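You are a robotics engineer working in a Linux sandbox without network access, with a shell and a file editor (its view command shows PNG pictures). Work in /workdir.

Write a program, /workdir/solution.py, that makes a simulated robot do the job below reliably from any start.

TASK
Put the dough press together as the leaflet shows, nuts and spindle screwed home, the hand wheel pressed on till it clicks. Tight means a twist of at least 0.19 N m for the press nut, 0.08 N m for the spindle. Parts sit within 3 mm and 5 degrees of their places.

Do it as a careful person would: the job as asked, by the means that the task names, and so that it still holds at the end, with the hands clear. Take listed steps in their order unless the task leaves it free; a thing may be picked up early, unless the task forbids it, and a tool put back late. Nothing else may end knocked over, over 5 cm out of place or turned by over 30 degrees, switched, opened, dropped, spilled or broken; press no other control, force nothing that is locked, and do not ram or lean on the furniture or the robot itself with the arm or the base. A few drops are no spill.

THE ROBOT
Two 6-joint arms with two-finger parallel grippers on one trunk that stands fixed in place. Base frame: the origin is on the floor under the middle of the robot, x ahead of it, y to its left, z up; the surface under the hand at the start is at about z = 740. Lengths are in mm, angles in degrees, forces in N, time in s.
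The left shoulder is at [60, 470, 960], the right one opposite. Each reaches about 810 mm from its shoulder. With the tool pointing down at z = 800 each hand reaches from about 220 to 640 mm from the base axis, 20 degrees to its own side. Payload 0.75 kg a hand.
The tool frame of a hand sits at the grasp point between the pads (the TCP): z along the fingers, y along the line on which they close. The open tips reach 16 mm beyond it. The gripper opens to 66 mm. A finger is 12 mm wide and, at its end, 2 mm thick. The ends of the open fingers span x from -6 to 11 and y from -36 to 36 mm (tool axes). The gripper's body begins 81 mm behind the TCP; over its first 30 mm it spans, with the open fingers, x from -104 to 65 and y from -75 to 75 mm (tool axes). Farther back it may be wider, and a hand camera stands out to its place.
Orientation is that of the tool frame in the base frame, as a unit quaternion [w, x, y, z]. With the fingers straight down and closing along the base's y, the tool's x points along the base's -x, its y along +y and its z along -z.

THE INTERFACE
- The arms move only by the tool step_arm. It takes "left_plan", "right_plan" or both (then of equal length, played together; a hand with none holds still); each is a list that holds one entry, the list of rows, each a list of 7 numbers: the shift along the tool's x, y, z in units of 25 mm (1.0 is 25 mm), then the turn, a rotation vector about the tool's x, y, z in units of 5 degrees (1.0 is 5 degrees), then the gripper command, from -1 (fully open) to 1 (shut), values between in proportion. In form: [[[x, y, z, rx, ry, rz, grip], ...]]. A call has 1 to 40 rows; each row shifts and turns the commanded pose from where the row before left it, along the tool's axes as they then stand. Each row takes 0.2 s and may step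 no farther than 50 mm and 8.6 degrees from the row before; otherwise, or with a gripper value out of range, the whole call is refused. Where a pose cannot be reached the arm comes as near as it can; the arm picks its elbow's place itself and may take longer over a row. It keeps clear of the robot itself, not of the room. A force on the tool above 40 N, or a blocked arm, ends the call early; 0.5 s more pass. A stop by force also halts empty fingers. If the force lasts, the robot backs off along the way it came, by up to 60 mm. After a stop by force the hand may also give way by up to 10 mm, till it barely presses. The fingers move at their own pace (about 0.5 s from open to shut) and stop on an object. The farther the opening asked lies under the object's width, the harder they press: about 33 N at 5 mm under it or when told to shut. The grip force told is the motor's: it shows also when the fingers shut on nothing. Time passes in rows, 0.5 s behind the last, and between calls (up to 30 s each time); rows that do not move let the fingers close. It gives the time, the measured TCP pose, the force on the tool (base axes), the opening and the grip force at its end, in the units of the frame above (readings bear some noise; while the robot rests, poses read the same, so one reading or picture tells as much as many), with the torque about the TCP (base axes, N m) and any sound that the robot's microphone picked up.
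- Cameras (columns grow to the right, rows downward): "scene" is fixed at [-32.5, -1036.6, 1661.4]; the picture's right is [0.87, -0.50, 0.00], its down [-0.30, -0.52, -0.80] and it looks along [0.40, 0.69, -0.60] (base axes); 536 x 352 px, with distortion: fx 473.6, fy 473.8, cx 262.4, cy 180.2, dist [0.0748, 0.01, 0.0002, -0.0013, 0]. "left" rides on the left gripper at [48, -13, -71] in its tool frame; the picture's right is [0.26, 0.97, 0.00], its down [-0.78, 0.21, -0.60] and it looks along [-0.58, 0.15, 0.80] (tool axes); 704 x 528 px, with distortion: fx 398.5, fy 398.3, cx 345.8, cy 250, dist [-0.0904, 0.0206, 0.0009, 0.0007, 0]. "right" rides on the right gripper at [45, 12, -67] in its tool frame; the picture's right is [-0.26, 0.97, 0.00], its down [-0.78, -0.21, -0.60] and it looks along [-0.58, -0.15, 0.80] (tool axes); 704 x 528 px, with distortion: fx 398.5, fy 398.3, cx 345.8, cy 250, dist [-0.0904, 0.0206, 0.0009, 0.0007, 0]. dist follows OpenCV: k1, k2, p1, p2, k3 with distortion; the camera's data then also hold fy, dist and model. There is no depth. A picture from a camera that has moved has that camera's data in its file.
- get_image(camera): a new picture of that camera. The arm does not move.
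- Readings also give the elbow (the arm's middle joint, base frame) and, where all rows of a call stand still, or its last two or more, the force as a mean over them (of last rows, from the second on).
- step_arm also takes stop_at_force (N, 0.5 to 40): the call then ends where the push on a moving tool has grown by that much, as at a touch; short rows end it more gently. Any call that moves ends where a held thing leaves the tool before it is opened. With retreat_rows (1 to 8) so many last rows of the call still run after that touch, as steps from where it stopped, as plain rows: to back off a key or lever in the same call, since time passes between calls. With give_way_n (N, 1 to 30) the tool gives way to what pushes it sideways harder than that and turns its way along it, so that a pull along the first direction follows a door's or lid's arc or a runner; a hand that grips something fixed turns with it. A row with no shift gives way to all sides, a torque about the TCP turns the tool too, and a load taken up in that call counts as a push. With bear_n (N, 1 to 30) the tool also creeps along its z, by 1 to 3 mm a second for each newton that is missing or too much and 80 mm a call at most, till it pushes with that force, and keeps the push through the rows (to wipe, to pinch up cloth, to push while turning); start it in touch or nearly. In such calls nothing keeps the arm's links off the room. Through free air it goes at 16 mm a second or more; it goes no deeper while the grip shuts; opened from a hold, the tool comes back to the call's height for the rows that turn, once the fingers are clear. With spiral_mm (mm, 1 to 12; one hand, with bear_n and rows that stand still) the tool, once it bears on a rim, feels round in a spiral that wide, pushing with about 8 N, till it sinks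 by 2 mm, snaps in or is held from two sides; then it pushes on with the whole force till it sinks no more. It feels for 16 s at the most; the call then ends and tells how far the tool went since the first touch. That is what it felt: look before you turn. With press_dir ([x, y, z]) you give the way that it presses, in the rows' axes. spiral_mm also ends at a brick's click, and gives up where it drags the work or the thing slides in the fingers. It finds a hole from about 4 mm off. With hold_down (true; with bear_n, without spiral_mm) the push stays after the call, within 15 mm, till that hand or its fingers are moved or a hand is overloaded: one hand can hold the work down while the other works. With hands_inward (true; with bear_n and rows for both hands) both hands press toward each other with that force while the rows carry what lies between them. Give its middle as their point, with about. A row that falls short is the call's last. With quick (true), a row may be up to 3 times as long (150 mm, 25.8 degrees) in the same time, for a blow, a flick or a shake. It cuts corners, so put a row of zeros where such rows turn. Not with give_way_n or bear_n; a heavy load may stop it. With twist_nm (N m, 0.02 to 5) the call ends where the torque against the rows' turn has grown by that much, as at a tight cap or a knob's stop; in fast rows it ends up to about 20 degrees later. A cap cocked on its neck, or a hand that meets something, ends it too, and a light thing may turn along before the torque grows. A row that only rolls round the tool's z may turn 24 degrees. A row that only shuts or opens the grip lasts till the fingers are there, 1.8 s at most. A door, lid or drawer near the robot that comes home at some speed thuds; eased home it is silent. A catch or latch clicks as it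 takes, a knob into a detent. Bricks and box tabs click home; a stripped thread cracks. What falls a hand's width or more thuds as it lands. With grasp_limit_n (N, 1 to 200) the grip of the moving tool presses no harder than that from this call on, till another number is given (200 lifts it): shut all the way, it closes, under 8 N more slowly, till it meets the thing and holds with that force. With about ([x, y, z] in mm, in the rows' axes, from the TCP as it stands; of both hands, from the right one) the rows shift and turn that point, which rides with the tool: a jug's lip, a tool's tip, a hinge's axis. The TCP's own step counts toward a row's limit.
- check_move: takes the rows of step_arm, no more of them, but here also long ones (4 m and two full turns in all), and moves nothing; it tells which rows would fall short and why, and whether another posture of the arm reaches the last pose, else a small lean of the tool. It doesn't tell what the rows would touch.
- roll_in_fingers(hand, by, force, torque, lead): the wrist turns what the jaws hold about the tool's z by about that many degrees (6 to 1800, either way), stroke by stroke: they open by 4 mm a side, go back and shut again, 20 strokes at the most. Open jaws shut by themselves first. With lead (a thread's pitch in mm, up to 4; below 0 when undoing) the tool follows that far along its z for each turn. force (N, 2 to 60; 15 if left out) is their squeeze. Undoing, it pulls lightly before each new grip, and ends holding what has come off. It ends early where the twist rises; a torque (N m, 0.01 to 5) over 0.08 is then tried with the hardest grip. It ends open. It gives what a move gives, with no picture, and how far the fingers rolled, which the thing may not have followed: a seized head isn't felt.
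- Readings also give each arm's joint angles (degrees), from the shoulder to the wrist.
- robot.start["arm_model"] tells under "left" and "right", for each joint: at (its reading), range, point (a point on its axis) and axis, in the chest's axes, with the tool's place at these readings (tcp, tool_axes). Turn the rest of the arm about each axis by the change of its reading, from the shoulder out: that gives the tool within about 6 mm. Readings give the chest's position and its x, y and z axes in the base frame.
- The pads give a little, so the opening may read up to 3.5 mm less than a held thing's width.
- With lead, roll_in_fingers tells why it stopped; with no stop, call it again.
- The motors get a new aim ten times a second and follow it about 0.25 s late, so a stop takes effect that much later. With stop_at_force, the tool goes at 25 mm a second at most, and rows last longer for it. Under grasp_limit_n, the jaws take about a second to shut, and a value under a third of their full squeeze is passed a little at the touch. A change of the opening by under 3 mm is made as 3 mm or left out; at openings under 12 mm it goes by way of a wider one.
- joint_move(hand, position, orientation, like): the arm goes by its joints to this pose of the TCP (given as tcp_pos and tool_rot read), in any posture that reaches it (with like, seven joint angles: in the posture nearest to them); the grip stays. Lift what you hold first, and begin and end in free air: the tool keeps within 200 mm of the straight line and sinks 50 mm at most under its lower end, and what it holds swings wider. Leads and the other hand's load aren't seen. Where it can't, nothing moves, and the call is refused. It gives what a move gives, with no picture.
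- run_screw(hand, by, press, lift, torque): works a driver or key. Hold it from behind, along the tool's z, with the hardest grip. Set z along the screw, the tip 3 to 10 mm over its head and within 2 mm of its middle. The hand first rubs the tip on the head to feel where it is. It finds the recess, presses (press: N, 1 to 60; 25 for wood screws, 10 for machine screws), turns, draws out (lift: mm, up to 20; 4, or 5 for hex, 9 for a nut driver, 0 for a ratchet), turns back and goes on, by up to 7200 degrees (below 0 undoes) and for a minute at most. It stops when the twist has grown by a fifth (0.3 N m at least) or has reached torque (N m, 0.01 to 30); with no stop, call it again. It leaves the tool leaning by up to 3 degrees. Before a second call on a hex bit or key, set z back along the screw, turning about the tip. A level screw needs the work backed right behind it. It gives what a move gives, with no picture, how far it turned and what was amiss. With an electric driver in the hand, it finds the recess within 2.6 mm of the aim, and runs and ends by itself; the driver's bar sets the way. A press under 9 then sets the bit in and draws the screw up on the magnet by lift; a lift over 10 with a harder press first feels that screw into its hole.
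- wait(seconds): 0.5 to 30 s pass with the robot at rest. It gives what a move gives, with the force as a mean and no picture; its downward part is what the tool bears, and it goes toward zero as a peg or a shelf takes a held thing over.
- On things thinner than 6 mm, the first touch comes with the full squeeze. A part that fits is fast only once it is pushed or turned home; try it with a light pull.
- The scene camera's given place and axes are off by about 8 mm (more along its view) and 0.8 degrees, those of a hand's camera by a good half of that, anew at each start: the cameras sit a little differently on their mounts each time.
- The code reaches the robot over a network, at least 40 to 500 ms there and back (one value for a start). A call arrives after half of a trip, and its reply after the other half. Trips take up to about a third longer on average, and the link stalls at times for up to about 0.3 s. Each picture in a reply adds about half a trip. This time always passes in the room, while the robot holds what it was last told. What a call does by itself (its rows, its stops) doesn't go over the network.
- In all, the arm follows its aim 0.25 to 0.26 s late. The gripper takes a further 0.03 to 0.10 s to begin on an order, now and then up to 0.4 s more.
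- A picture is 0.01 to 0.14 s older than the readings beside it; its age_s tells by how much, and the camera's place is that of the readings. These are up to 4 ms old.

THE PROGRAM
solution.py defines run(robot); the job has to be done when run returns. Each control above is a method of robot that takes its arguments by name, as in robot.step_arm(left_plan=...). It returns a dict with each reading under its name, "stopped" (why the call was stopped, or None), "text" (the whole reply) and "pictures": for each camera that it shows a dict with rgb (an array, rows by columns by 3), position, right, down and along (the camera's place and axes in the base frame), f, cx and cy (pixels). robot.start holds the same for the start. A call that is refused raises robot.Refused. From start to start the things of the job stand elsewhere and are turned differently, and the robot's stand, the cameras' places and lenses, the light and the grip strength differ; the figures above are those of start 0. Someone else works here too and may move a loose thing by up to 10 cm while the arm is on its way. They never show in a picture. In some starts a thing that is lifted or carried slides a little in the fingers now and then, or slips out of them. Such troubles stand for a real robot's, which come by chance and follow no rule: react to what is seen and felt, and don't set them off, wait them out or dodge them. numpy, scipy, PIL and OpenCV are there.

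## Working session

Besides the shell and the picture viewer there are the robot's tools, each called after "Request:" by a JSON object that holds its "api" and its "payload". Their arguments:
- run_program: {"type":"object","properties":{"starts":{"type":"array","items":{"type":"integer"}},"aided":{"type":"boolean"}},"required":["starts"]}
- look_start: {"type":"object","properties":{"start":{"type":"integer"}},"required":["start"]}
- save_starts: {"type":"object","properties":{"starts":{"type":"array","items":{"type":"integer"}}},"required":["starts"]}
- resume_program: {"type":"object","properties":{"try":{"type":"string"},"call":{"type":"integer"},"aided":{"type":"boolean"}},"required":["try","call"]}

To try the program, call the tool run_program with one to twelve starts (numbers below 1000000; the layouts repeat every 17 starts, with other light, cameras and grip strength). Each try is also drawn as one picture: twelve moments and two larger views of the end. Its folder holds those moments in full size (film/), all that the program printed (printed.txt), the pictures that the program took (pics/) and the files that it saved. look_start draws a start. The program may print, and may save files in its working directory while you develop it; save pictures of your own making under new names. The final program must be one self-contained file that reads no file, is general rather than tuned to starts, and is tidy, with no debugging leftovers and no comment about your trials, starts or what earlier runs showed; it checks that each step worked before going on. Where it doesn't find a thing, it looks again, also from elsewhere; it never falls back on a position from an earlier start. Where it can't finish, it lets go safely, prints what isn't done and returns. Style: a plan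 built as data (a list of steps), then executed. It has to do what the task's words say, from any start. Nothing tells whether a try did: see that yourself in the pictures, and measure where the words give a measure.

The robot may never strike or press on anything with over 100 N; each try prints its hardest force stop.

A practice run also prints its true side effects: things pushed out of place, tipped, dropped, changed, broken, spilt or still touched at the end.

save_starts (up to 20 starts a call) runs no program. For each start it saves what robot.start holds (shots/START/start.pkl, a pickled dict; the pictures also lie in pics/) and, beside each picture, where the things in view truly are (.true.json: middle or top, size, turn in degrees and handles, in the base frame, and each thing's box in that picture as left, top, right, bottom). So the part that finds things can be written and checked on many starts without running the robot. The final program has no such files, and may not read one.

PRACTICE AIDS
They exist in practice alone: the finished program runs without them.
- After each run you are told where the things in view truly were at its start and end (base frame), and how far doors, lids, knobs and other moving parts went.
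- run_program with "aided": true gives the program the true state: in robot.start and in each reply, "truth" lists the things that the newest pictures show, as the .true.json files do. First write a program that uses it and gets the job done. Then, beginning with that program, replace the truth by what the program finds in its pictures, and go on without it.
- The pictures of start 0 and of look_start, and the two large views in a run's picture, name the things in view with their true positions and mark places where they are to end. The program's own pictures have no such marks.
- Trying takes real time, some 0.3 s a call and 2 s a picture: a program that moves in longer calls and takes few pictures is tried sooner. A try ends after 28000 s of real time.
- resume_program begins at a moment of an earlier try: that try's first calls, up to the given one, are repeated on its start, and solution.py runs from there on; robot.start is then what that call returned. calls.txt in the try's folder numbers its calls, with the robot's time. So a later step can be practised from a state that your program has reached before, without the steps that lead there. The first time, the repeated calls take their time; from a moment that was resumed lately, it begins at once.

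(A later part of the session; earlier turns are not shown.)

View /workdir/runs/002_start1/pics/000_scene.png

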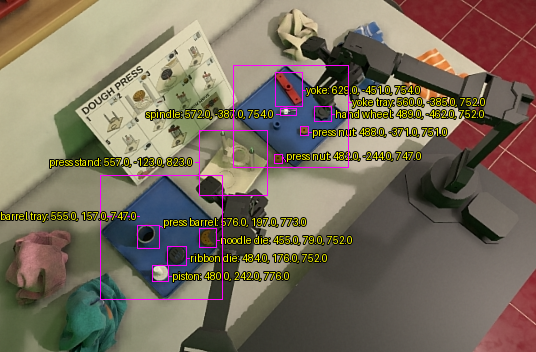

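View /workdir/runs/002_start1/pics/000_right.png

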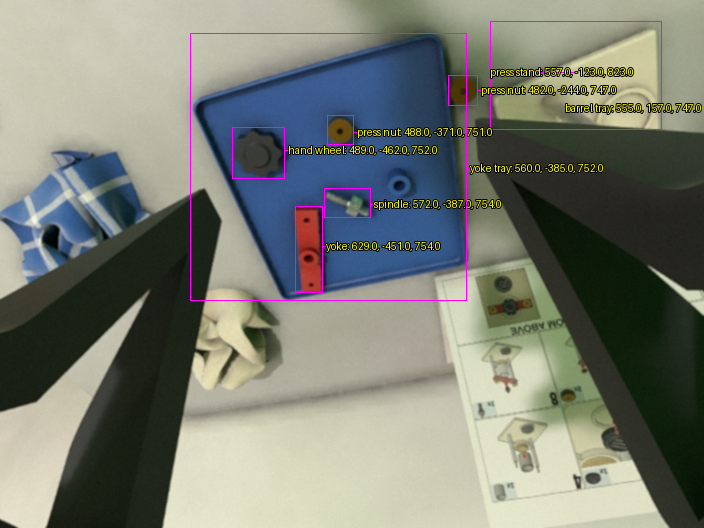

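View /workdir/runs/002_start1/pics/000_left.png

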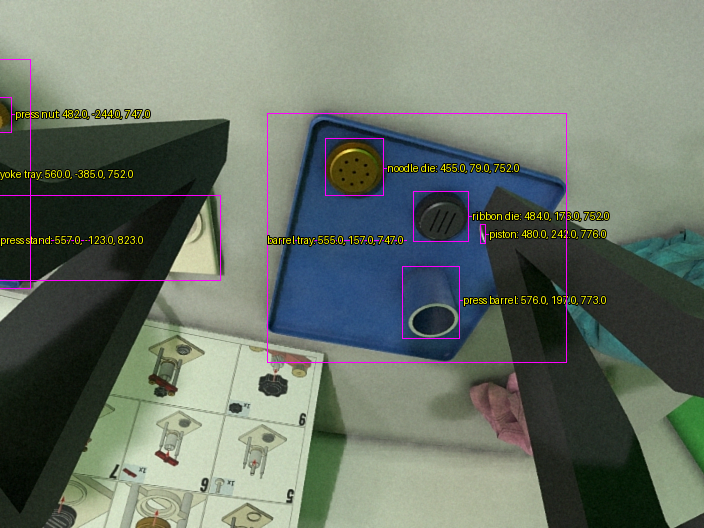

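```bash
cd /workdir; mkdir -p dev; cat > dev/layouts.py <<'E'
import json,pickle,numpy as np,cv2
names=None
for s in range(17):
    d={}
    for c in ['scene','left','right']:
        for t in json.load(open(f'shots/{s}/pics/000_{c}.true.json'))['things']:
            if 'size' in t: d[(t['name'],tuple(t['centre']))]=t
            else: d[(t['name'],tuple(t['centre']))]=t
    st=pickle.load(open(f'shots/{s}/start.pkl','rb'))
    print('---',s,'L',st['left_tcp_pos'],'R',st['right_tcp_pos'],'scene',st['pictures']['scene']['position'],st['pictures']['scene']['f'],st['pictures']['scene']['rgb'].shape, st['pictures']['left']['f'],st['pictures']['left']['rgb'].shape, st['chest position'])
    for k,t in d.items():
        print('   ',t['name'],t['centre'],t.get('size'),t.get('yaw'),t.get('tilt'),t.get('foot_top_z'))
E
python3 dev/layouts.py
cat > dev/mont.py <<'E'
import pickle,cv2,numpy as np
for c in ['scene','left','right']:
    ims=[]
    for s in range(17):
        st=pickle.load(open(f'shots/{s}/start.pkl','rb'))
        im=cv2.resize(st['pictures'][c]['rgb'][:,:,::-1],(480,340),interpolation=cv2.INTER_AREA).copy()
        cv2.putText(im,str(s),(5,25),0,0.8,(0,255,255),2)
        ims.append(im)
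    ims+= [np.zeros_like(ims[0])]*3
    cv2.imwrite(f'dev/m_{c}.jpg',np.vstack([np.hstack(ims[i*4:i*4+4]) for i in range(5)]))
E
python3 dev/mont.py
```

```text
--- 0 L [342.4, 81.2, 963.7] R [360.3, -210.6, 1016.3] scene [  -32.5 -1036.6  1661.4] 473.6 (352, 536, 3) 398.5 (528, 704, 3) [0.1, 0.0, 959.9]
    press stand [506.0, -119.0, 823.0] [150.0, 160.0, 166.0] -80.0 0 [740.0, 906.0]
    ribbon die [588.0, 91.0, 752.0] [52.0, 52.0, 16.0] 26.0 0 [744.0, 760.0]
    noodle die [490.0, 117.0, 752.0] [52.0, 52.0, 16.0] 48.0 0 [744.0, 760.0]
    press barrel [580.0, 191.0, 773.0] [51.0, 51.0, 58.0] -80.0 0 [744.0, 802.0]
    piston [527.0, 284.0, 776.0] [43.0, 43.0, 64.0] 67.0 0 [744.0, 808.0]
    yoke [628.0, -446.0, 754.0] [126.0, 26.0, 20.0] 92.0 0 [744.0, 764.0]
    press nut [439.0, -369.0, 751.0] [26.0, 26.0, 15.0] 23.0 0 [744.0, 759.0]
    press nut [450.0, -246.0, 747.0] [26.0, 26.0, 15.0] -75.0 0 [740.0, 755.0]
    spindle [541.0, -306.0, 754.0] [22.0, 22.0, 54.0] 165.0 80 [739.0, 770.0]
    hand wheel [542.0, -478.0, 752.0] [51.0, 51.0, 16.0] -48.0 0 [744.0, 760.0]
    barrel tray [521.0, 186.0, 747.0] [250.0, 280.0, 14.0] -92.0 0 [740.0, 754.0]
    yoke tray [520.0, -402.0, 752.0] [250.0, 280.0, 24.0] -88.0 0 [740.0, 764.0]
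    teal t-shirt [466.0, 445.0, 775.0] None None None None
--- 1 L [348.2, 49.2, 1008.8] R [397.9, -343.1, 1079.4] scene [ 105.8  228.8 2081.4] 473.6 (352, 536, 3) 398.5 (528, 704, 3) [-0.1, 0.0, 960.1]
    press stand [557.0, -123.0, 823.0] [150.0, 160.0, 166.0] -170.0 0 [740.0, 906.0]
    ribbon die [484.0, 176.0, 752.0] [52.0, 52.0, 16.0] -179.0 0 [744.0, 760.0]
    noodle die [455.0, 79.0, 752.0] [52.0, 52.0, 16.0] 140.0 0 [744.0, 760.0]
    press barrel [576.0, 197.0, 773.0] [51.0, 51.0, 58.0] -31.0 0 [744.0, 802.0]
    piston [480.0, 242.0, 776.0] [43.0, 43.0, 64.0] 71.0 0 [744.0, 808.0]
    yoke [629.0, -451.0, 754.0] [126.0, 26.0, 20.0] 165.0 0 [744.0, 764.0]
    press nut [488.0, -371.0, 751.0] [26.0, 26.0, 15.0] 66.0 0 [744.0, 759.0]
    press nut [482.0, -244.0, 747.0] [26.0, 26.0, 15.0] 178.0 0 [740.0, 755.0]
    spindle [572.0, -387.0, 754.0] [22.0, 22.0, 54.0] -128.0 80 [739.0, 770.0]
    hand wheel [489.0, -462.0, 752.0] [51.0, 51.0, 16.0] -163.0 0 [744.0, 760.0]
    barrel tray [555.0, 157.0, 747.0] [250.0, 280.0, 14.0] -90.0 0 [740.0, 754.0]
    yoke tray [560.0, -385.0, 752.0] [250.0, 280.0, 24.0] -91.0 0 [740.0, 764.0]
--- 2 L [329.0, 128.8, 988.7] R [368.0, -196.2, 1010.8] scene [ 167.4 -305.4 2099.4] 473.6 (352, 536, 3) 398.5 (528, 704, 3) [0.1, -0.1, 959.9]
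    press stand [490.0, -42.0, 823.0] [150.0, 160.0, 166.0] -115.0 0 [740.0, 906.0]
    ribbon die [441.0, 245.0, 752.0] [52.0, 52.0, 16.0] 154.0 0 [744.0, 760.0]
    noodle die [447.0, 161.0, 752.0] [52.0, 52.0, 16.0] -69.0 0 [744.0, 760.0]
    press barrel [537.0, 315.0, 773.0] [51.0, 51.0, 58.0] 99.0 0 [744.0, 802.0]
    piston [448.0, 320.0, 776.0] [43.0, 43.0, 64.0] -99.0 0 [744.0, 808.0]
    yoke [644.0, -286.0, 754.0] [126.0, 26.0, 20.0] -101.0 0 [744.0, 764.0]
    press nut [431.0, -275.0, 751.0] [26.0, 26.0, 15.0] -120.0 0 [744.0, 759.0]
    press nut [441.0, -352.0, 751.0] [26.0, 26.0, 15.0] 1.0 0 [744.0, 759.0]
    spindle [479.0, -405.0, 754.0] [22.0, 22.0, 54.0] 114.0 80 [739.0, 770.0]
    hand wheel [541.0, -372.0, 752.0] [51.0, 51.0, 16.0] -150.0 0 [744.0, 760.0]
    barrel tray [546.0, 219.0, 747.0] [250.0, 280.0, 14.0] -92.0 0 [740.0, 754.0]
    yoke tray [539.0, -320.0, 752.0] [250.0, 280.0, 24.0] -87.0 0 [740.0, 764.0]
--- 3 L [333.1, 115.3, 1032.7] R [379.7, -172.0, 994.8] scene [ 321.   218.8 1716.6] 387.4 (352, 536, 3) 398.5 (528, 704, 3) [0.0, -0.3, 959.9]
    press stand [591.0, -8.0, 823.0] [150.0, 160.0, 166.0] -129.0 0 [740.0, 906.0]
    ribbon die [463.0, 281.0, 752.0] [52.0, 52.0, 16.0] -132.0 0 [744.0, 760.0]
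    noodle die [473.0, 200.0, 752.0] [52.0, 52.0, 16.0] -178.0 0 [744.0, 760.0]
    press barrel [542.0, 173.0, 773.0] [51.0, 51.0, 58.0] -1.0 0 [744.0, 802.0]
    piston [670.0, 205.0, 776.0] [43.0, 43.0, 64.0] -177.0 0 [744.0, 808.0]
    yoke [629.0, -268.0, 754.0] [126.0, 26.0, 20.0] -124.0 0 [744.0, 764.0]
    press nut [467.0, -291.0, 751.0] [26.0, 26.0, 15.0] 180.0 0 [744.0, 759.0]
    press nut [303.0, -198.0, 747.0] [26.0, 26.0, 15.0] -73.0 0 [740.0, 755.0]
    spindle [530.0, -247.0, 754.0] [22.0, 22.0, 54.0] 126.0 80 [739.0, 770.0]
    hand wheel [503.0, -368.0, 752.0] [51.0, 51.0, 16.0] -135.0 0 [744.0, 760.0]
    yoke tray [560.0, -290.0, 752.0] [250.0, 280.0, 24.0] -90.0 0 [740.0, 764.0]
    barrel tray [560.0, 260.0, 747.0] [250.0, 280.0, 14.0] -88.0 0 [740.0, 754.0]
--- 4 L [385.4, 158.3, 964.5] R [267.8, -107.3, 1073.8] scene [ 203.7  168.6 1798. ] 424.6 (352, 536, 3) 398.5 (528, 704, 3) [-0.0, -0.0, 960.1]
    press stand [511.0, -8.0, 823.0] [150.0, 160.0, 166.0] -15.0 0 [740.0, 906.0]
    ribbon die [499.0, 382.0, 752.0] [52.0, 52.0, 16.0] 41.0 0 [744.0, 760.0]
    noodle die [505.0, 223.0, 752.0] [52.0, 52.0, 16.0] -23.0 0 [744.0, 760.0]
    press barrel [581.0, 363.0, 773.0] [51.0, 51.0, 58.0] -107.0 0 [744.0, 802.0]
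    piston [653.0, 230.0, 776.0] [43.0, 43.0, 64.0] 73.0 0 [744.0, 808.0]
    yoke [668.0, -264.0, 754.0] [126.0, 26.0, 20.0] -104.0 0 [744.0, 764.0]
    press nut [370.0, -221.0, 747.0] [26.0, 26.0, 15.0] -29.0 0 [740.0, 755.0]
    press nut [480.0, -209.0, 751.0] [26.0, 26.0, 15.0] 21.0 0 [744.0, 759.0]
    spindle [592.0, -266.0, 754.0] [22.0, 22.0, 54.0] -35.0 80 [739.0, 770.0]
    hand wheel [493.0, -356.0, 752.0] [51.0, 51.0, 16.0] 98.0 0 [744.0, 760.0]
    barrel tray [553.0, 287.0, 747.0] [250.0, 280.0, 14.0] -90.0 0 [740.0, 754.0]
--- 5 L [327.7, 130.1, 987.8] R [400.1, -238.8, 1014.2] scene [ 181.2  268.6 1788.9] 436.0 (352, 536, 3) 398.5 (528, 704, 3) [-0.0, 0.1, 959.8]
    press stand [521.0, -73.0, 823.0] [150.0, 160.0, 166.0] 84.0 0 [740.0, 906.0]
    ribbon die [396.0, 276.0, 752.0] [52.0, 52.0, 16.0] -12.0 0 [744.0, 760.0]
    noodle die [457.0, 144.0, 752.0] [52.0, 52.0, 16.0] 31.0 0 [744.0, 760.0]
    press barrel [536.0, 306.0, 773.0] [51.0, 51.0, 58.0] 70.0 0 [744.0, 802.0]
    piston [585.0, 207.0, 776.0] [43.0, 43.0, 64.0] 109.0 0 [744.0, 808.0]
    yoke [602.0, -358.0, 754.0] [126.0, 26.0, 20.0] 74.0 0 [744.0, 764.0]
    press nut [311.0, -209.0, 747.0] [26.0, 26.0, 15.0] 116.0 0 [740.0, 755.0]
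    press nut [417.0, -366.0, 751.0] [26.0, 26.0, 15.0] 0.0 0 [744.0, 759.0]
    spindle [458.0, -237.0, 754.0] [22.0, 22.0, 54.0] -149.0 81 [736.0, 772.0]
    hand wheel [513.0, -360.0, 752.0] [51.0, 51.0, 16.0] 62.0 0 [744.0, 760.0]
    yoke tray [510.0, -340.0, 752.0] [250.0, 280.0, 24.0] -90.0 0 [740.0, 764.0]
    barrel tray [494.0, 222.0, 747.0] [250.0, 280.0, 14.0] -86.0 0 [740.0, 754.0]
    press leaflet [769.0, -52.0, 873.0] [420.0, 193.0, 265.0] -90.0 0 [740.0, 1005.0]
    teal t-shirt [466.0, 495.0, 775.0] None None None None
--- 6 L [314.9, 160.6, 1062.3] R [323.7, -141.7, 1030.4] scene [ 250.7  323.1 1755.8] 428.4 (352, 536, 3) 398.5 (528, 704, 3) [0.1, -0.2, 960.1]
    press stand [528.0, -21.0, 823.0] [150.0, 160.0, 166.0] -107.0 0 [740.0, 906.0]
    ribbon die [413.0, 307.0, 752.0] [52.0, 52.0, 16.0] 153.0 0 [744.0, 760.0]
    noodle die [458.0, 222.0, 752.0] [52.0, 52.0, 16.0] -39.0 0 [744.0, 760.0]
    press barrel [553.0, 363.0, 773.0] [51.0, 51.0, 58.0] 14.0 0 [744.0, 802.0]
    piston [574.0, 189.0, 776.0] [43.0, 43.0, 64.0] 14.0 0 [744.0, 808.0]
    yoke [580.0, -290.0, 754.0] [126.0, 26.0, 20.0] -90.0 0 [744.0, 764.0]
    press nut [323.0, -135.0, 747.0] [26.0, 26.0, 15.0] 44.0 0 [740.0, 755.0]
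    press nut [440.0, -187.0, 751.0] [26.0, 26.0, 15.0] -96.0 0 [744.0, 759.0]
    spindle [471.0, -256.0, 754.0] [22.0, 22.0, 54.0] -146.0 80 [739.0, 770.0]
    hand wheel [491.0, -348.0, 752.0] [51.0, 51.0, 16.0] -3.0 0 [744.0, 760.0]
    yoke tray [510.0, -290.0, 752.0] [250.0, 280.0, 24.0] -90.0 0 [740.0, 764.0]
    barrel tray [512.0, 268.0, 747.0] [250.0, 280.0, 14.0] -93.0 0 [740.0, 754.0]
--- 7 L [313.2, 164.1, 1065.5] R [389.3, -147.8, 963.7] scene [ 154.7 -221.8 1807.8] 414.1 (352, 536, 3) 398.5 (528, 704, 3) [0.1, 0.1, 960.0]
    press stand [406.0, 27.0, 823.0] [150.0, 160.0, 166.0] -73.0 0 [740.0, 906.0]
    ribbon die [461.0, 357.0, 752.0] [52.0, 52.0, 16.0] 140.0 0 [744.0, 760.0]
    noodle die [402.0, 201.0, 752.0] [52.0, 52.0, 16.0] 95.0 0 [744.0, 760.0]
    press barrel [582.0, 354.0, 773.0] [51.0, 51.0, 58.0] -121.0 0 [744.0, 802.0]
    piston [532.0, 220.0, 776.0] [43.0, 43.0, 64.0] 108.0 0 [744.0, 808.0]
    yoke [572.0, -345.0, 754.0] [126.0, 26.0, 20.0] -125.0 0 [744.0, 764.0]
    press nut [323.0, -125.0, 747.0] [26.0, 26.0, 15.0] -73.0 0 [740.0, 755.0]
    press nut [334.0, -187.0, 747.0] [26.0, 26.0, 15.0] 32.0 0 [740.0, 755.0]
    spindle [394.0, -385.0, 754.0] [22.0, 22.0, 54.0] 1.0 81 [736.0, 773.0]
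    hand wheel [481.0, -194.0, 752.0] [51.0, 51.0, 16.0] -171.0 0 [744.0, 760.0]
    yoke tray [510.0, -290.0, 752.0] [250.0, 280.0, 24.0] -90.0 0 [740.0, 764.0]
    barrel tray [510.0, 270.0, 747.0] [250.0, 280.0, 14.0] -90.0 0 [740.0, 754.0]
    press leaflet [777.0, -25.0, 873.0] [420.0, 193.0, 265.0] -91.0 0 [740.0, 1005.0]
--- 8 L [345.6, 303.4, 1039.4] R [347.3, -57.2, 989.0] scene [ 313.5 -172.7 1769.9] 400.4 (352, 536, 3) 398.5 (528, 704, 3) [-0.0, -0.0, 960.0]
    press stand [596.0, 138.0, 823.0] [150.0, 160.0, 166.0] 93.0 0 [740.0, 906.0]
    ribbon die [476.0, 405.0, 752.0] [52.0, 52.0, 16.0] 1.0 0 [744.0, 760.0]
    noodle die [532.0, 312.0, 752.0] [52.0, 52.0, 16.0] 163.0 0 [744.0, 760.0]
    press barrel [575.0, 454.0, 773.0] [51.0, 51.0, 58.0] 80.0 0 [744.0, 802.0]
    piston [662.0, 348.0, 776.0] [43.0, 43.0, 64.0] 76.0 0 [744.0, 808.0]
    yoke [685.0, -168.0, 754.0] [126.0, 26.0, 20.0] 103.0 0 [744.0, 764.0]
    press nut [438.0, -38.0, 747.0] [26.0, 26.0, 15.0] 140.0 0 [740.0, 755.0]
    press nut [347.0, -101.0, 747.0] [26.0, 26.0, 15.0] -148.0 0 [740.0, 755.0]
    spindle [545.0, -121.0, 754.0] [22.0, 22.0, 54.0] 72.0 80 [739.0, 770.0]
    hand wheel [584.0, -262.0, 752.0] [51.0, 51.0, 16.0] -61.0 0 [744.0, 760.0]
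    yoke tray [575.0, -202.0, 752.0] [250.0, 280.0, 24.0] -89.0 0 [740.0, 764.0]
    barrel tray [559.0, 384.0, 747.0] [250.0, 280.0, 14.0] -90.0 0 [740.0, 754.0]
--- 9 L [323.7, 141.5, 1015.7] R [269.3, -102.8, 1081.4] scene [ 298.7  261.  1796.9] 368.0 (352, 536, 3) 398.5 (528, 704, 3) [-0.0, 0.1, 960.1]
    press stand [533.0, 4.0, 823.0] [150.0, 160.0, 166.0] -85.0 0 [740.0, 906.0]
    ribbon die [478.0, 379.0, 752.0] [52.0, 52.0, 16.0] -170.0 0 [744.0, 760.0]
    noodle die [441.0, 252.0, 752.0] [52.0, 52.0, 16.0] 141.0 0 [744.0, 760.0]
    press barrel [567.0, 298.0, 773.0] [51.0, 51.0, 58.0] 101.0 0 [744.0, 802.0]
    piston [549.0, 369.0, 776.0] [43.0, 43.0, 64.0] 6.0 0 [744.0, 808.0]
    yoke [634.0, -344.0, 754.0] [126.0, 26.0, 20.0] 32.0 0 [744.0, 764.0]
    press nut [445.0, -187.0, 751.0] [26.0, 26.0, 15.0] -8.0 0 [744.0, 759.0]
    press nut [438.0, -272.0, 751.0] [26.0, 26.0, 15.0] 165.0 0 [744.0, 759.0]
    spindle [640.0, -243.0, 754.0] [22.0, 22.0, 54.0] 55.0 80 [739.0, 770.0]
    hand wheel [493.0, -386.0, 752.0] [51.0, 51.0, 16.0] -168.0 0 [744.0, 760.0]
    barrel tray [548.0, 280.0, 747.0] [250.0, 280.0, 14.0] -95.0 0 [740.0, 754.0]
--- 10 L [342.3, 84.2, 1028.2] R [316.3, -157.3, 1069.8] scene [ -47.4 -354.2 2080.1] 473.6 (352, 536, 3) 398.5 (528, 704, 3) [-0.0, 0.0, 960.1]
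    press stand [487.0, -20.0, 823.0] [150.0, 160.0, 166.0] -92.0 0 [740.0, 906.0]
    ribbon die [438.0, 271.0, 752.0] [52.0, 52.0, 16.0] -96.0 0 [744.0, 760.0]
    noodle die [421.0, 194.0, 752.0] [52.0, 52.0, 16.0] 50.0 0 [744.0, 760.0]
    press barrel [573.0, 214.0, 773.0] [51.0, 51.0, 58.0] 98.0 0 [744.0, 802.0]
    piston [536.0, 117.0, 776.0] [43.0, 43.0, 64.0] 76.0 0 [744.0, 808.0]
    yoke [586.0, -349.0, 754.0] [126.0, 26.0, 20.0] -88.0 0 [744.0, 764.0]
    press nut [338.0, -177.0, 747.0] [26.0, 26.0, 15.0] 24.0 0 [740.0, 755.0]
    press nut [269.0, -202.0, 747.0] [26.0, 26.0, 15.0] -9.0 0 [740.0, 755.0]
    spindle [644.0, -404.0, 754.0] [22.0, 22.0, 54.0] -80.0 80 [739.0, 770.0]
    hand wheel [476.0, -448.0, 752.0] [51.0, 51.0, 16.0] -122.0 0 [744.0, 760.0]
    barrel tray [502.0, 213.0, 747.0] [250.0, 280.0, 14.0] -96.0 0 [740.0, 754.0]
    yoke tray [516.0, -351.0, 752.0] [250.0, 280.0, 24.0] -88.0 0 [740.0, 764.0]
--- 11 L [372.4, 188.4, 1024.9] R [280.1, -66.4, 1057.1] scene [ 248.6 -530.9 1564.9] 345.1 (352, 536, 3) 398.5 (528, 704, 3) [0.0, -0.0, 960.0]
    press stand [500.0, 56.0, 823.0] [150.0, 160.0, 166.0] -75.0 0 [740.0, 906.0]
    ribbon die [436.0, 357.0, 752.0] [52.0, 52.0, 16.0] 49.0 0 [744.0, 760.0]
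    noodle die [427.0, 252.0, 752.0] [52.0, 52.0, 16.0] 146.0 0 [744.0, 760.0]
    press barrel [536.0, 393.0, 773.0] [51.0, 51.0, 58.0] -79.0 0 [744.0, 802.0]
    piston [584.0, 326.0, 776.0] [43.0, 43.0, 64.0] -40.0 0 [744.0, 808.0]
    yoke [567.0, -257.0, 754.0] [126.0, 26.0, 20.0] -89.0 0 [744.0, 764.0]
    press nut [394.0, -93.0, 747.0] [26.0, 26.0, 15.0] 125.0 0 [740.0, 755.0]
    press nut [374.0, -233.0, 751.0] [26.0, 26.0, 15.0] 125.0 0 [744.0, 759.0]
    spindle [497.0, -265.0, 754.0] [22.0, 22.0, 54.0] 180.0 80 [739.0, 770.0]
    hand wheel [437.0, -312.0, 752.0] [51.0, 51.0, 16.0] 42.0 0 [744.0, 760.0]
    barrel tray [496.0, 334.0, 747.0] [250.0, 280.0, 14.0] -79.0 0 [740.0, 754.0]
    yoke tray [497.0, -257.0, 752.0] [250.0, 280.0, 24.0] -89.0 0 [740.0, 764.0]
--- 12 L [350.9, 226.8, 1063.7] R [332.0, -119.7, 997.8] scene [ 257.1  345.6 1778.5] 446.3 (352, 536, 3) 398.5 (528, 704, 3) [-0.2, 0.0, 960.0]
    press stand [609.0, 112.0, 823.0] [150.0, 160.0, 166.0] -96.0 0 [740.0, 906.0]
    ribbon die [449.0, 393.0, 752.0] [52.0, 52.0, 16.0] 172.0 0 [744.0, 760.0]
    noodle die [585.0, 300.0, 752.0] [52.0, 52.0, 16.0] 177.0 0 [744.0, 760.0]
    press barrel [554.0, 448.0, 773.0] [51.0, 51.0, 58.0] 167.0 0 [744.0, 802.0]
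    piston [673.0, 284.0, 776.0] [43.0, 43.0, 64.0] -169.0 0 [744.0, 808.0]
    yoke [632.0, -254.0, 754.0] [126.0, 26.0, 20.0] -81.0 0 [744.0, 764.0]
    press nut [441.0, -41.0, 747.0] [26.0, 26.0, 15.0] 54.0 0 [740.0, 755.0]
    press nut [325.0, -39.0, 747.0] [26.0, 26.0, 15.0] -30.0 0 [740.0, 755.0]
    spindle [425.0, -281.0, 754.0] [22.0, 22.0, 54.0] -76.0 80 [739.0, 770.0]
    hand wheel [551.0, -195.0, 752.0] [51.0, 51.0, 16.0] -101.0 0 [744.0, 760.0]
    yoke tray [544.0, -215.0, 752.0] [250.0, 280.0, 24.0] -87.0 0 [740.0, 764.0]
    barrel tray [561.0, 375.0, 747.0] [250.0, 280.0, 14.0] -87.0 0 [740.0, 754.0]
--- 13 L [331.1, 122.8, 1008.9] R [365.5, -201.7, 1030.6] scene [ -213.  -1002.8  2063.7] 473.6 (352, 536, 3) 398.5 (528, 704, 3) [-0.1, 0.0, 959.9]
    press stand [411.0, -28.0, 823.0] [150.0, 160.0, 166.0] -68.0 0 [740.0, 906.0]
    ribbon die [450.0, 304.0, 752.0] [52.0, 52.0, 16.0] 111.0 0 [744.0, 760.0]
    noodle die [488.0, 188.0, 752.0] [52.0, 52.0, 16.0] -1.0 0 [744.0, 760.0]
    press barrel [596.0, 271.0, 773.0] [51.0, 51.0, 58.0] -29.0 0 [744.0, 802.0]
    piston [396.0, 203.0, 776.0] [43.0, 43.0, 64.0] 40.0 0 [744.0, 808.0]
    yoke [605.0, -167.0, 755.0] [126.0, 26.0, 20.0] -92.0 0 [745.0, 765.0]
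    press nut [412.0, -229.0, 751.0] [26.0, 26.0, 15.0] -53.0 0 [744.0, 759.0]
    press nut [271.0, -241.0, 747.0] [26.0, 26.0, 15.0] -91.0 0 [740.0, 755.0]
    spindle [524.0, -380.0, 754.0] [22.0, 22.0, 54.0] 145.0 80 [739.0, 770.0]
    hand wheel [505.0, -303.0, 752.0] [51.0, 51.0, 16.0] 113.0 0 [744.0, 760.0]
    barrel tray [509.0, 231.0, 747.0] [250.0, 280.0, 14.0] -89.0 0 [740.0, 754.0]
    yoke tray [516.0, -280.0, 752.0] [250.0, 280.0, 24.0] -92.0 0 [740.0, 764.0]
--- 14 L [332.4, 118.4, 1028.8] R [324.1, -140.5, 1019.2] scene [ 225.9 -348.9 1732.4] 406.6 (352, 536, 3) 398.5 (528, 704, 3) [-0.1, 0.1, 959.9]
    press stand [438.0, 4.0, 823.0] [150.0, 160.0, 166.0] 109.0 0 [740.0, 906.0]
    ribbon die [531.0, 311.0, 752.0] [52.0, 52.0, 16.0] 63.0 0 [744.0, 760.0]
    noodle die [406.0, 183.0, 752.0] [52.0, 52.0, 16.0] -43.0 0 [744.0, 760.0]
    press barrel [495.0, 174.0, 773.0] [51.0, 51.0, 58.0] 153.0 0 [744.0, 802.0]
    piston [389.0, 279.0, 776.0] [43.0, 43.0, 64.0] -76.0 0 [744.0, 808.0]
    yoke [587.0, -276.0, 754.0] [126.0, 26.0, 20.0] 95.0 0 [744.0, 764.0]
    press nut [310.0, -201.0, 747.0] [26.0, 26.0, 15.0] -153.0 0 [740.0, 755.0]
    press nut [434.0, -134.0, 747.0] [26.0, 26.0, 15.0] 112.0 0 [740.0, 755.0]
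    spindle [416.0, -371.0, 754.0] [22.0, 22.0, 54.0] 93.0 80 [739.0, 770.0]
    hand wheel [499.0, -370.0, 752.0] [51.0, 51.0, 16.0] 7.0 0 [744.0, 760.0]
    barrel tray [499.0, 272.0, 747.0] [250.0, 280.0, 14.0] -77.0 0 [740.0, 754.0]
    yoke tray [510.0, -290.0, 752.0] [250.0, 280.0, 24.0] -90.0 0 [740.0, 764.0]
--- 15 L [423.3, 332.9, 1065.7] R [346.4, -61.1, 988.7] scene [ 281.1  -46.5 1808.2] 381.8 (352, 536, 3) 398.5 (528, 704, 3) [0.0, 0.1, 960.0]
    press stand [472.0, 122.0, 823.0] [150.0, 160.0, 166.0] 32.0 0 [740.0, 906.0]
    ribbon die [489.0, 410.0, 752.0] [52.0, 52.0, 16.0] 138.0 0 [744.0, 760.0]
    noodle die [539.0, 324.0, 752.0] [52.0, 52.0, 16.0] -22.0 0 [744.0, 760.0]
    press barrel [585.0, 490.0, 773.0] [51.0, 51.0, 58.0] -108.0 0 [744.0, 802.0]
    piston [453.0, 316.0, 776.0] [43.0, 43.0, 64.0] 137.0 0 [744.0, 808.0]
    yoke [633.0, -210.0, 754.0] [126.0, 26.0, 20.0] -91.0 0 [744.0, 764.0]
    press nut [440.0, -111.0, 751.0] [26.0, 26.0, 15.0] -47.0 0 [744.0, 759.0]
    press nut [459.0, -30.0, 747.0] [26.0, 26.0, 15.0] 110.0 0 [740.0, 755.0]
    spindle [646.0, -102.0, 754.0] [22.0, 22.0, 54.0] -171.0 80 [739.0, 770.0]
    hand wheel [566.0, -282.0, 752.0] [51.0, 51.0, 16.0] 174.0 0 [744.0, 760.0]
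    barrel tray [552.0, 396.0, 747.0] [250.0, 280.0, 14.0] -85.0 0 [740.0, 754.0]
    yoke tray [563.0, -209.0, 752.0] [250.0, 280.0, 24.0] -91.0 0 [740.0, 764.0]
    teal t-shirt [516.0, 645.0, 775.0] None None None None
--- 16 L [262.8, 120.4, 1091.6] R [317.1, -155.9, 1042.1] scene [ 266.1 -311.  1797.2] 364.3 (352, 536, 3) 398.5 (528, 704, 3) [0.1, -0.0, 960.1]
    press stand [566.0, -25.0, 823.0] [150.0, 160.0, 166.0] -91.0 0 [740.0, 906.0]
    ribbon die [485.0, 324.0, 752.0] [52.0, 52.0, 16.0] -150.0 0 [744.0, 760.0]
    noodle die [480.0, 214.0, 752.0] [52.0, 52.0, 16.0] -84.0 0 [744.0, 760.0]
    press barrel [622.0, 314.0, 773.0] [51.0, 51.0, 58.0] -118.0 0 [744.0, 802.0]
    piston [622.0, 222.0, 776.0] [43.0, 43.0, 64.0] -14.0 0 [744.0, 808.0]
    yoke [636.0, -361.0, 754.0] [126.0, 26.0, 20.0] -122.0 0 [744.0, 764.0]
    press nut [396.0, -228.0, 747.0] [26.0, 26.0, 15.0] -75.0 0 [740.0, 755.0]
    press nut [459.0, -133.0, 747.0] [26.0, 26.0, 15.0] 15.0 0 [740.0, 755.0]
    spindle [586.0, -206.0, 754.0] [22.0, 22.0, 54.0] 1.0 80 [739.0, 770.0]
    hand wheel [458.0, -392.0, 752.0] [51.0, 51.0, 16.0] -136.0 0 [744.0, 760.0]
    yoke tray [551.0, -314.0, 752.0] [250.0, 280.0, 24.0] -91.0 0 [740.0, 764.0]
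```

View /workdir/dev/m_scene.jpg

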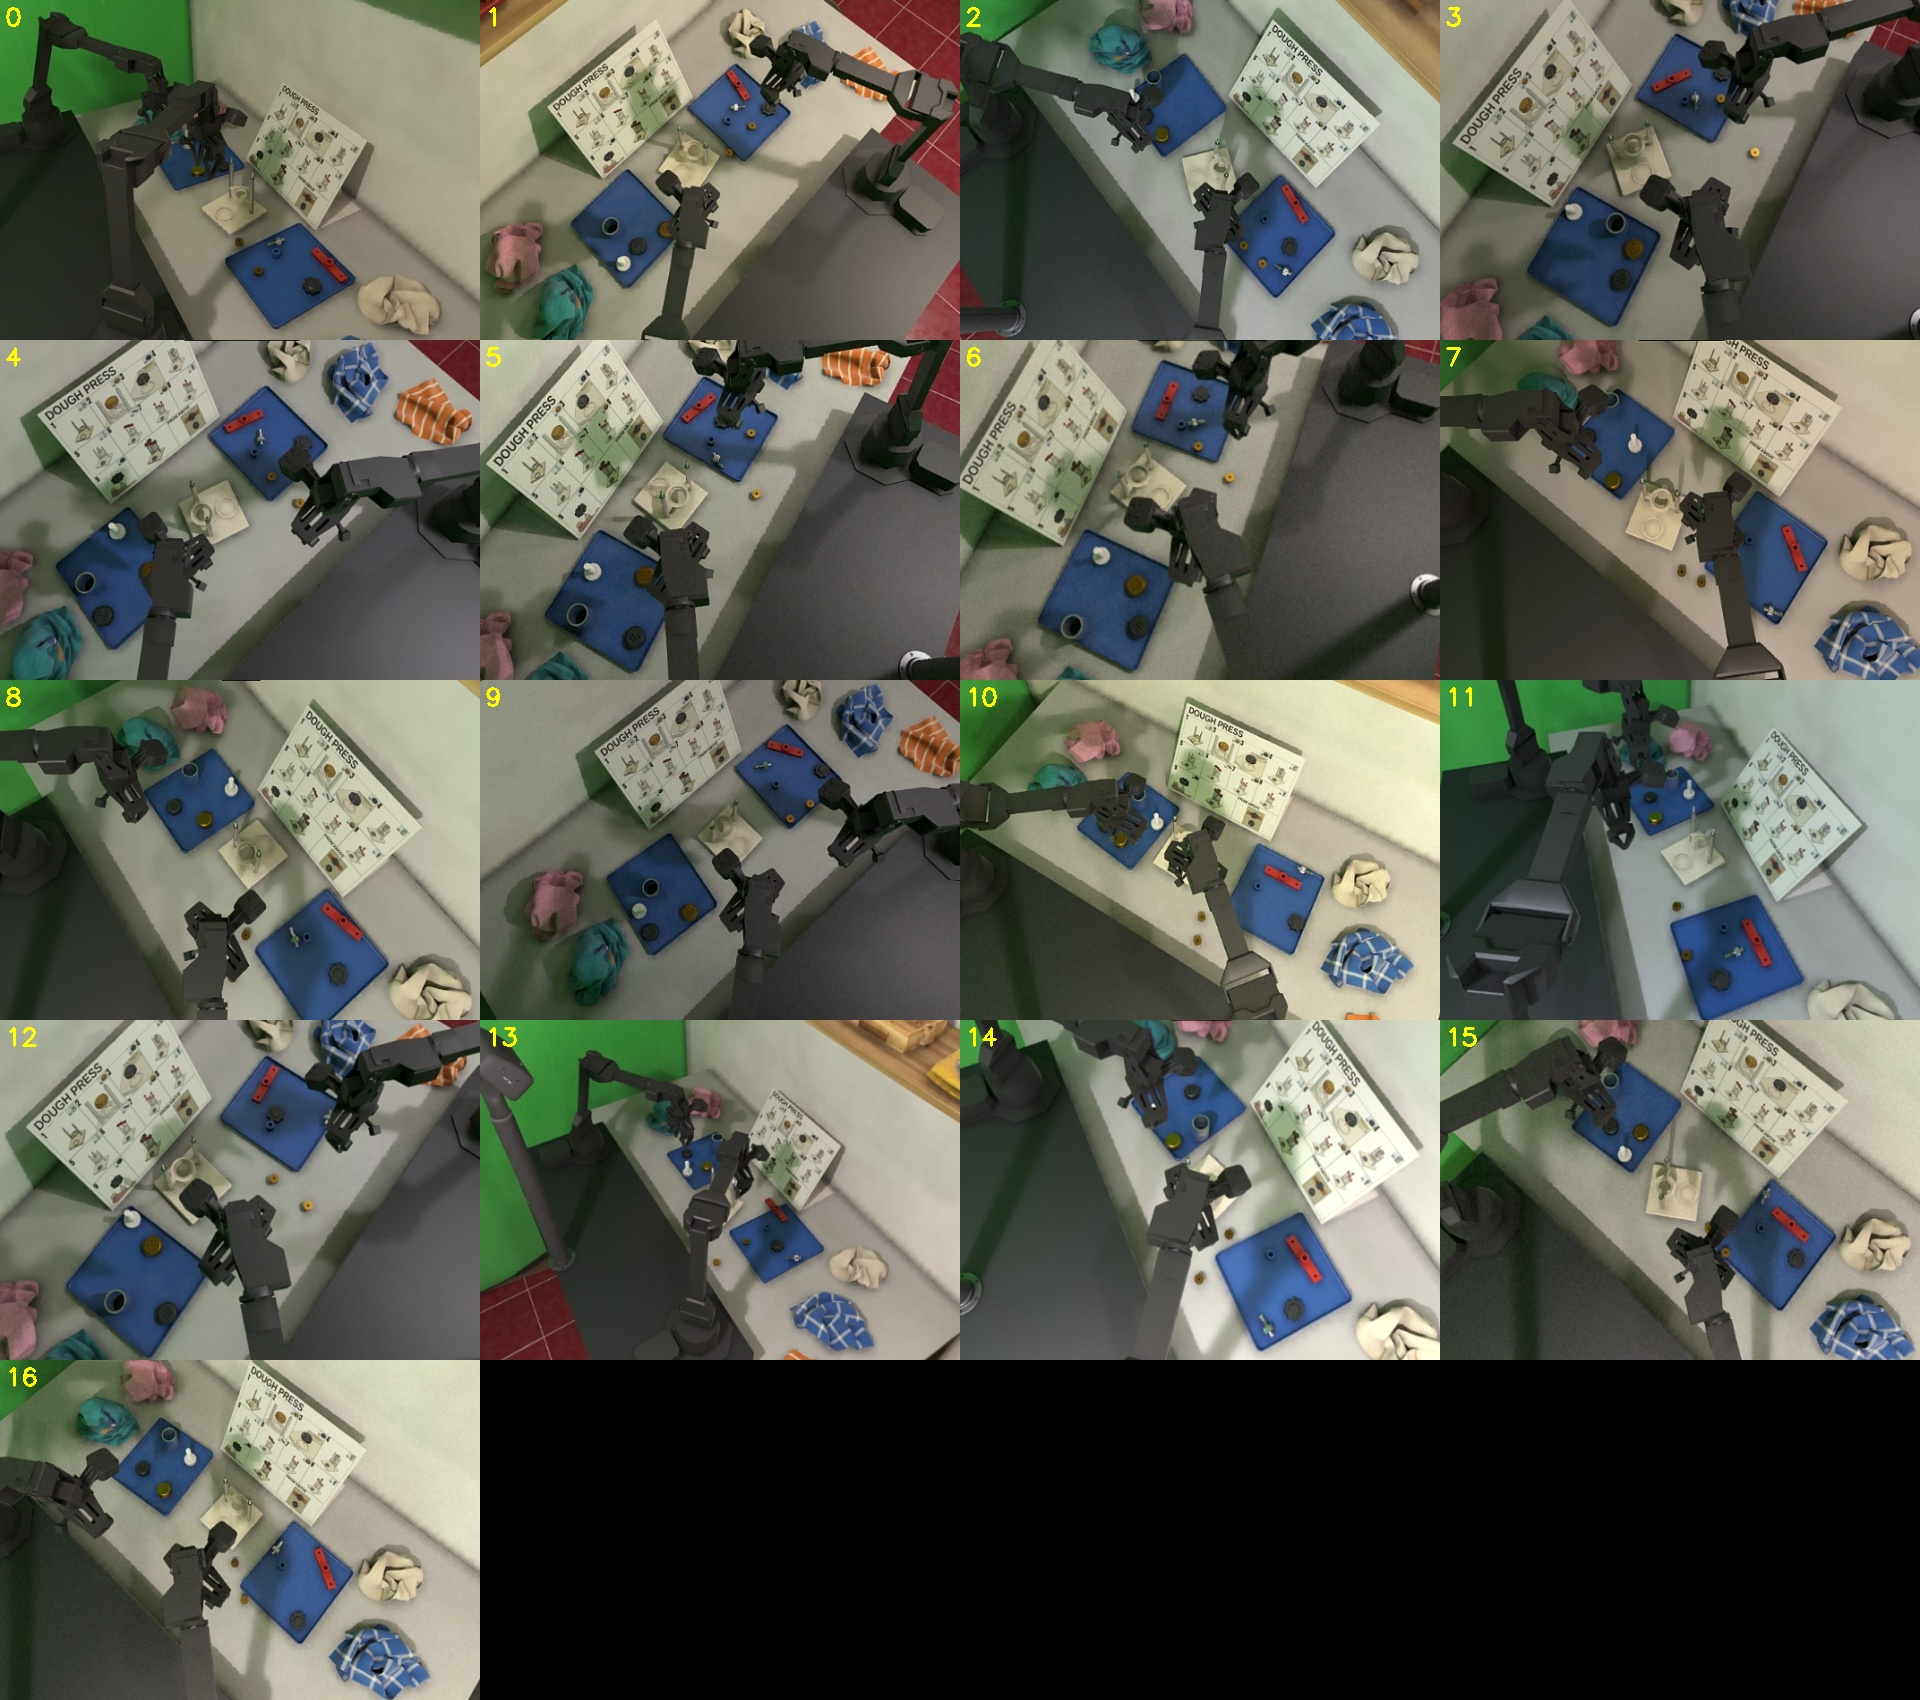

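```bash
cd /workdir; cat > solution.py <<'E'
import numpy as np, cv2, os, time, pickle
from scipy.spatial.transform import Rotation as Rot

def q2R(q): return Rot.from_quat([q[1],q[2],q[3],q[0]]).as_matrix()
def R2q(R):
    q=Rot.from_matrix(R).as_quat(); return [float(q[3]),float(q[0]),float(q[1]),float(q[2])]
DOWN=np.diag([-1.,1,-1])
def Rz(a): return Rot.from_euler('z',a,degrees=True).as_matrix()
def Ry(a): return Rot.from_euler('y',a,degrees=True).as_matrix()
def rows_to(p0,R0,p1,R1,g,mm=40,deg=8):
    rv=Rot.from_matrix(R0.T@R1).as_rotvec()
    n=max(1,int(np.ceil(max(np.linalg.norm(p1-p0)/mm,np.degrees(np.linalg.norm(rv))/deg))))
    rows=[];R=R0
    for i in range(n):
        rows.append([*(R.T@(p1-p0)/n/25),*(np.degrees(rv)/n/5),g]); R=R@Rot.from_rotvec(rv/n).as_matrix()
    return [[float(x) for x in r] for r in rows]
def run(robot):
    print(os.getcwd(), os.path.exists('/workdir/dev'), [a for a in dir(robot) if not a.startswith('_')])
    last=robot.start
    def pose(h): return np.array(last[h+'_tcp_pos']),q2R(last[h+'_tool_rot'])
    def go(h,p,R,g=-1):
        nonlocal last
        p0,R0=pose(h)
        last=robot.step_arm(**{h+'_plan':[rows_to(p0,R0,np.array(p,float),R,g)]})
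        p1,R1=pose(h)
        print(h,'aim',p,'got',p1,'err',np.round(p1-p,1),'rot',np.round(np.degrees(Rot.from_matrix(R1@R.T).as_rotvec()),1),last['stopped'],last['t'],list(last['pictures']))
    def shot(h):
        r=robot.get_image(camera=h); return r
    go('left',[330,350,1030],DOWN)
    print(last['text'])
    print({k:v for k,v in last.items() if k not in('text','pictures')})
    for y,z in [(-120,960),(-20,960),(80,960),(80,1040),(-20,1040),(-120,1040)]:
        R=Ry(-22)@DOWN
        go('right',[600,y,z+10],R)
        r=shot('right')
    print(r['text']); print(list(r))
    for i in range(3):
        last=robot.step_arm(right_plan=[[[0,0,0,0,0,0,-1]]]); print(pose('right')[0],last['t'])
    for i in range(4):
        last=robot.step_arm(right_plan=[[[0,0.04,0,0,0,0,-1]]]); print(pose('right')[0],last['t'])
    print(robot.check_move(right_plan=[[[0,0,0,0,0,10,-1]]]))
E
```

```text
(no output)
```

Request:
{"api": "run_program", "payload": {"starts": [7], "aided": true}}

```text
start 7: the program ran to its end; ended at 19 s after 21 calls; force stops 0; side effects: none; picture: runs/003_start7/film.png
truly, at the start (base frame, mm): press stand middle [406.0, 27.0, 823.0], turned -73.0 degrees; ribbon die middle [461.0, 357.0, 752.0], turned 140.0 degrees; noodle die middle [402.0, 201.0, 752.0], turned 95.0 degrees; press barrel middle [582.0, 354.0, 773.0], turned -121.0 degrees; piston middle [532.0, 220.0, 776.0], turned 108.0 degrees; yoke middle [572.0, -345.0, 754.0], turned -125.0 degrees; press nut middle [323.0, -125.0, 747.0], turned -73.0 degrees; press nut middle [334.0, -187.0, 747.0], turned 32.0 degrees; spindle middle [394.0, -385.0, 754.0], turned 1.0 degrees; hand wheel middle [481.0, -194.0, 752.0], turned -171.0 degrees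; yoke tray middle [510.0, -290.0, 752.0], turned -90.0 degrees; barrel tray middle [510.0, 270.0, 747.0], turned -90.0 degrees; press leaflet middle [777.0, -25.0, 873.0], turned -91.0 degrees
truly, at the end (base frame, mm): press stand middle [406.0, 27.0, 823.0], turned -73.0 degrees; ribbon die middle [461.0, 357.0, 752.0], turned 140.0 degrees; noodle die middle [402.0, 201.0, 752.0], turned 95.0 degrees; press barrel middle [582.0, 354.0, 773.0], turned -121.0 degrees; piston middle [532.0, 220.0, 776.0], turned 108.0 degrees; yoke middle [572.0, -345.0, 754.0], turned -125.0 degrees; press nut middle [323.0, -125.0, 747.0], turned -73.0 degrees; press nut middle [334.0, -187.0, 747.0], turned 32.0 degrees; spindle middle [394.0, -385.0, 754.0], turned 1.0 degrees; hand wheel middle [481.0, -194.0, 752.0], turned -171.0 degrees; press leaflet middle [777.0, -25.0, 873.0], turned -91.0 degrees; yoke tray middle [510.0, -290.0, 752.0], turned -90.0 degrees; barrel tray middle [510.0, 270.0, 747.0], turned -90.0 degrees; teal t-shirt middle [466.0, 545.0, 775.0], its own corners (two of the hem, then the upper outer ends) [[532.0, 541.0, 741.0], [474.0, 540.0, 741.0], [431.0, 640.0, 741.0], [521.0, 467.0, 746.0]], the middle of its top edge [379.0, 546.0, 748.0], 19% lying open
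'taken', 'truth', 'pictures']
[ 581.2 -120.8  970.4] 12.3
[ 581.2 -120.7  970.6] 13.3
[ 581.2 -120.7  970.7] 14.3
[ 581.2 -120.6  970.7] 15.3
[ 581.1 -120.5  971.3] 16.2
[ 581.1 -120.5  971.3] 17.2
[ 581.  -120.3  971.3] 18.2
{'stopped': None, 'text': 'every row is in reach', 'every row is in reach': '', 'truth': [{'name': 'press stand', 'centre': [406.0, 27.0, 823.0], 'size': [150.0, 160.0, 166.0], 'yaw': -73.0, 'tilt': 0, 'foot_top_z': [740.0, 906.0]}, {'name': 'ribbon die', 'centre': [461.0, 357.0, 752.0], 'size': [52.0, 52.0, 16.0], 'yaw': 140.0, 'tilt': 0, 'foot_top_z': [744.0, 760.0]}, {'name': 'noodle die', 'centre': [402.0, 201.0, 752.0], 'size': [52.0, 52.0, 16.0], 'yaw': 95.0, 'tilt': 0, 'foot_top_z': [744.0, 760.0]}, {'name': 'press barrel', 'centre': [582.0, 354.0, 773.0], 'size': [51.0, 51.0, 58.0], 'yaw': -121.0, 'tilt': 0, 'foot_top_z': [744.0, 802.0]}, {'name': 'piston', 'centre': [532.0, 220.0, 776.0], 'size': [43.0, 43.0, 64.0], 'yaw': 108.0, 'tilt': 0, 'foot_top_z': [744.0, 808.0]}, {'name': 'yoke', 'centre': [572.0, -345.0, 754.0], 'size': [126.0, 26.0, 20.0], 'yaw': -125.0, 'tilt': 0, 'foot_top_z': [744.0, 764.0]}, {'name': 'press nut', 'centre': [323.0, -125.0, 747.0], 'size': [26.0, 26.0, 15.0], 'yaw': -73.0, 'tilt': 0, 'foot_top_z': [740.0, 755.0]}, {'name': 'press nut', 'centre': [334.0, -187.0, 747.0], 'size': [26.0, 26.0, 15.0], 'yaw': 32.0, 'tilt': 0, 'foot_top_z': [740.0, 755.0]}, {'name': 'spindle', 'centre': [394.0, -385.0, 754.0], 'size': [22.0, 22.0, 54.0], 'yaw': 1.0, 'tilt': 81, 'foot_top_z': [736.0, 773.0]}, {'name': 'hand wheel', 'centre': [481.0, -194.0, 752.0], 'size': [51.0, 51.0, 16.0], 'yaw': -171.0, 'tilt': 0, 'foot_top_z': [744.0, 760.0]}, {'name': 'press leaflet', 'centre': [777.0, -25.0, 873.0], 'size': [420.0, 193.0, 265.0],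 'yaw': -91.0, 'tilt': 0, 'foot_top_z': [740.0, 1005.0]}, {'name': 'yoke tray', 'centre': [510.0, -290.0, 752.0], 'size': [250.0, 280.0, 24.0], 'yaw': -90.0, 'tilt': 0, 'foot_top_z': [740.0, 764.0]}, {'name': 'barrel tray', 'centre': [510.0, 270.0, 747.0], 'size': [250.0, 280.0, 14.0], 'yaw': -90.0, 'tilt': 0, 'foot_top_z': [740.0, 754.0]}, {'name': 'teal t-shirt', 'centre': [466.0, 545.0, 775.0], 'corners': [[378.0, 604.0, 755.0], [454.0, 451.0, 744.0], [555.0, 491.0, 741.0], [469.0, 654.0, 743.0]], 'top_z': 861.0, 'own_corners': [[532.0, 541.0, 741.0], [474.0, 540.0, 741.0], [431.0, 640.0, 741.0], [521.0, 467.0, 746.0]], 'lies_open': 0.19, 'neck': [379.0, 546.0, 748.0]}], 'pictures': {}}
```

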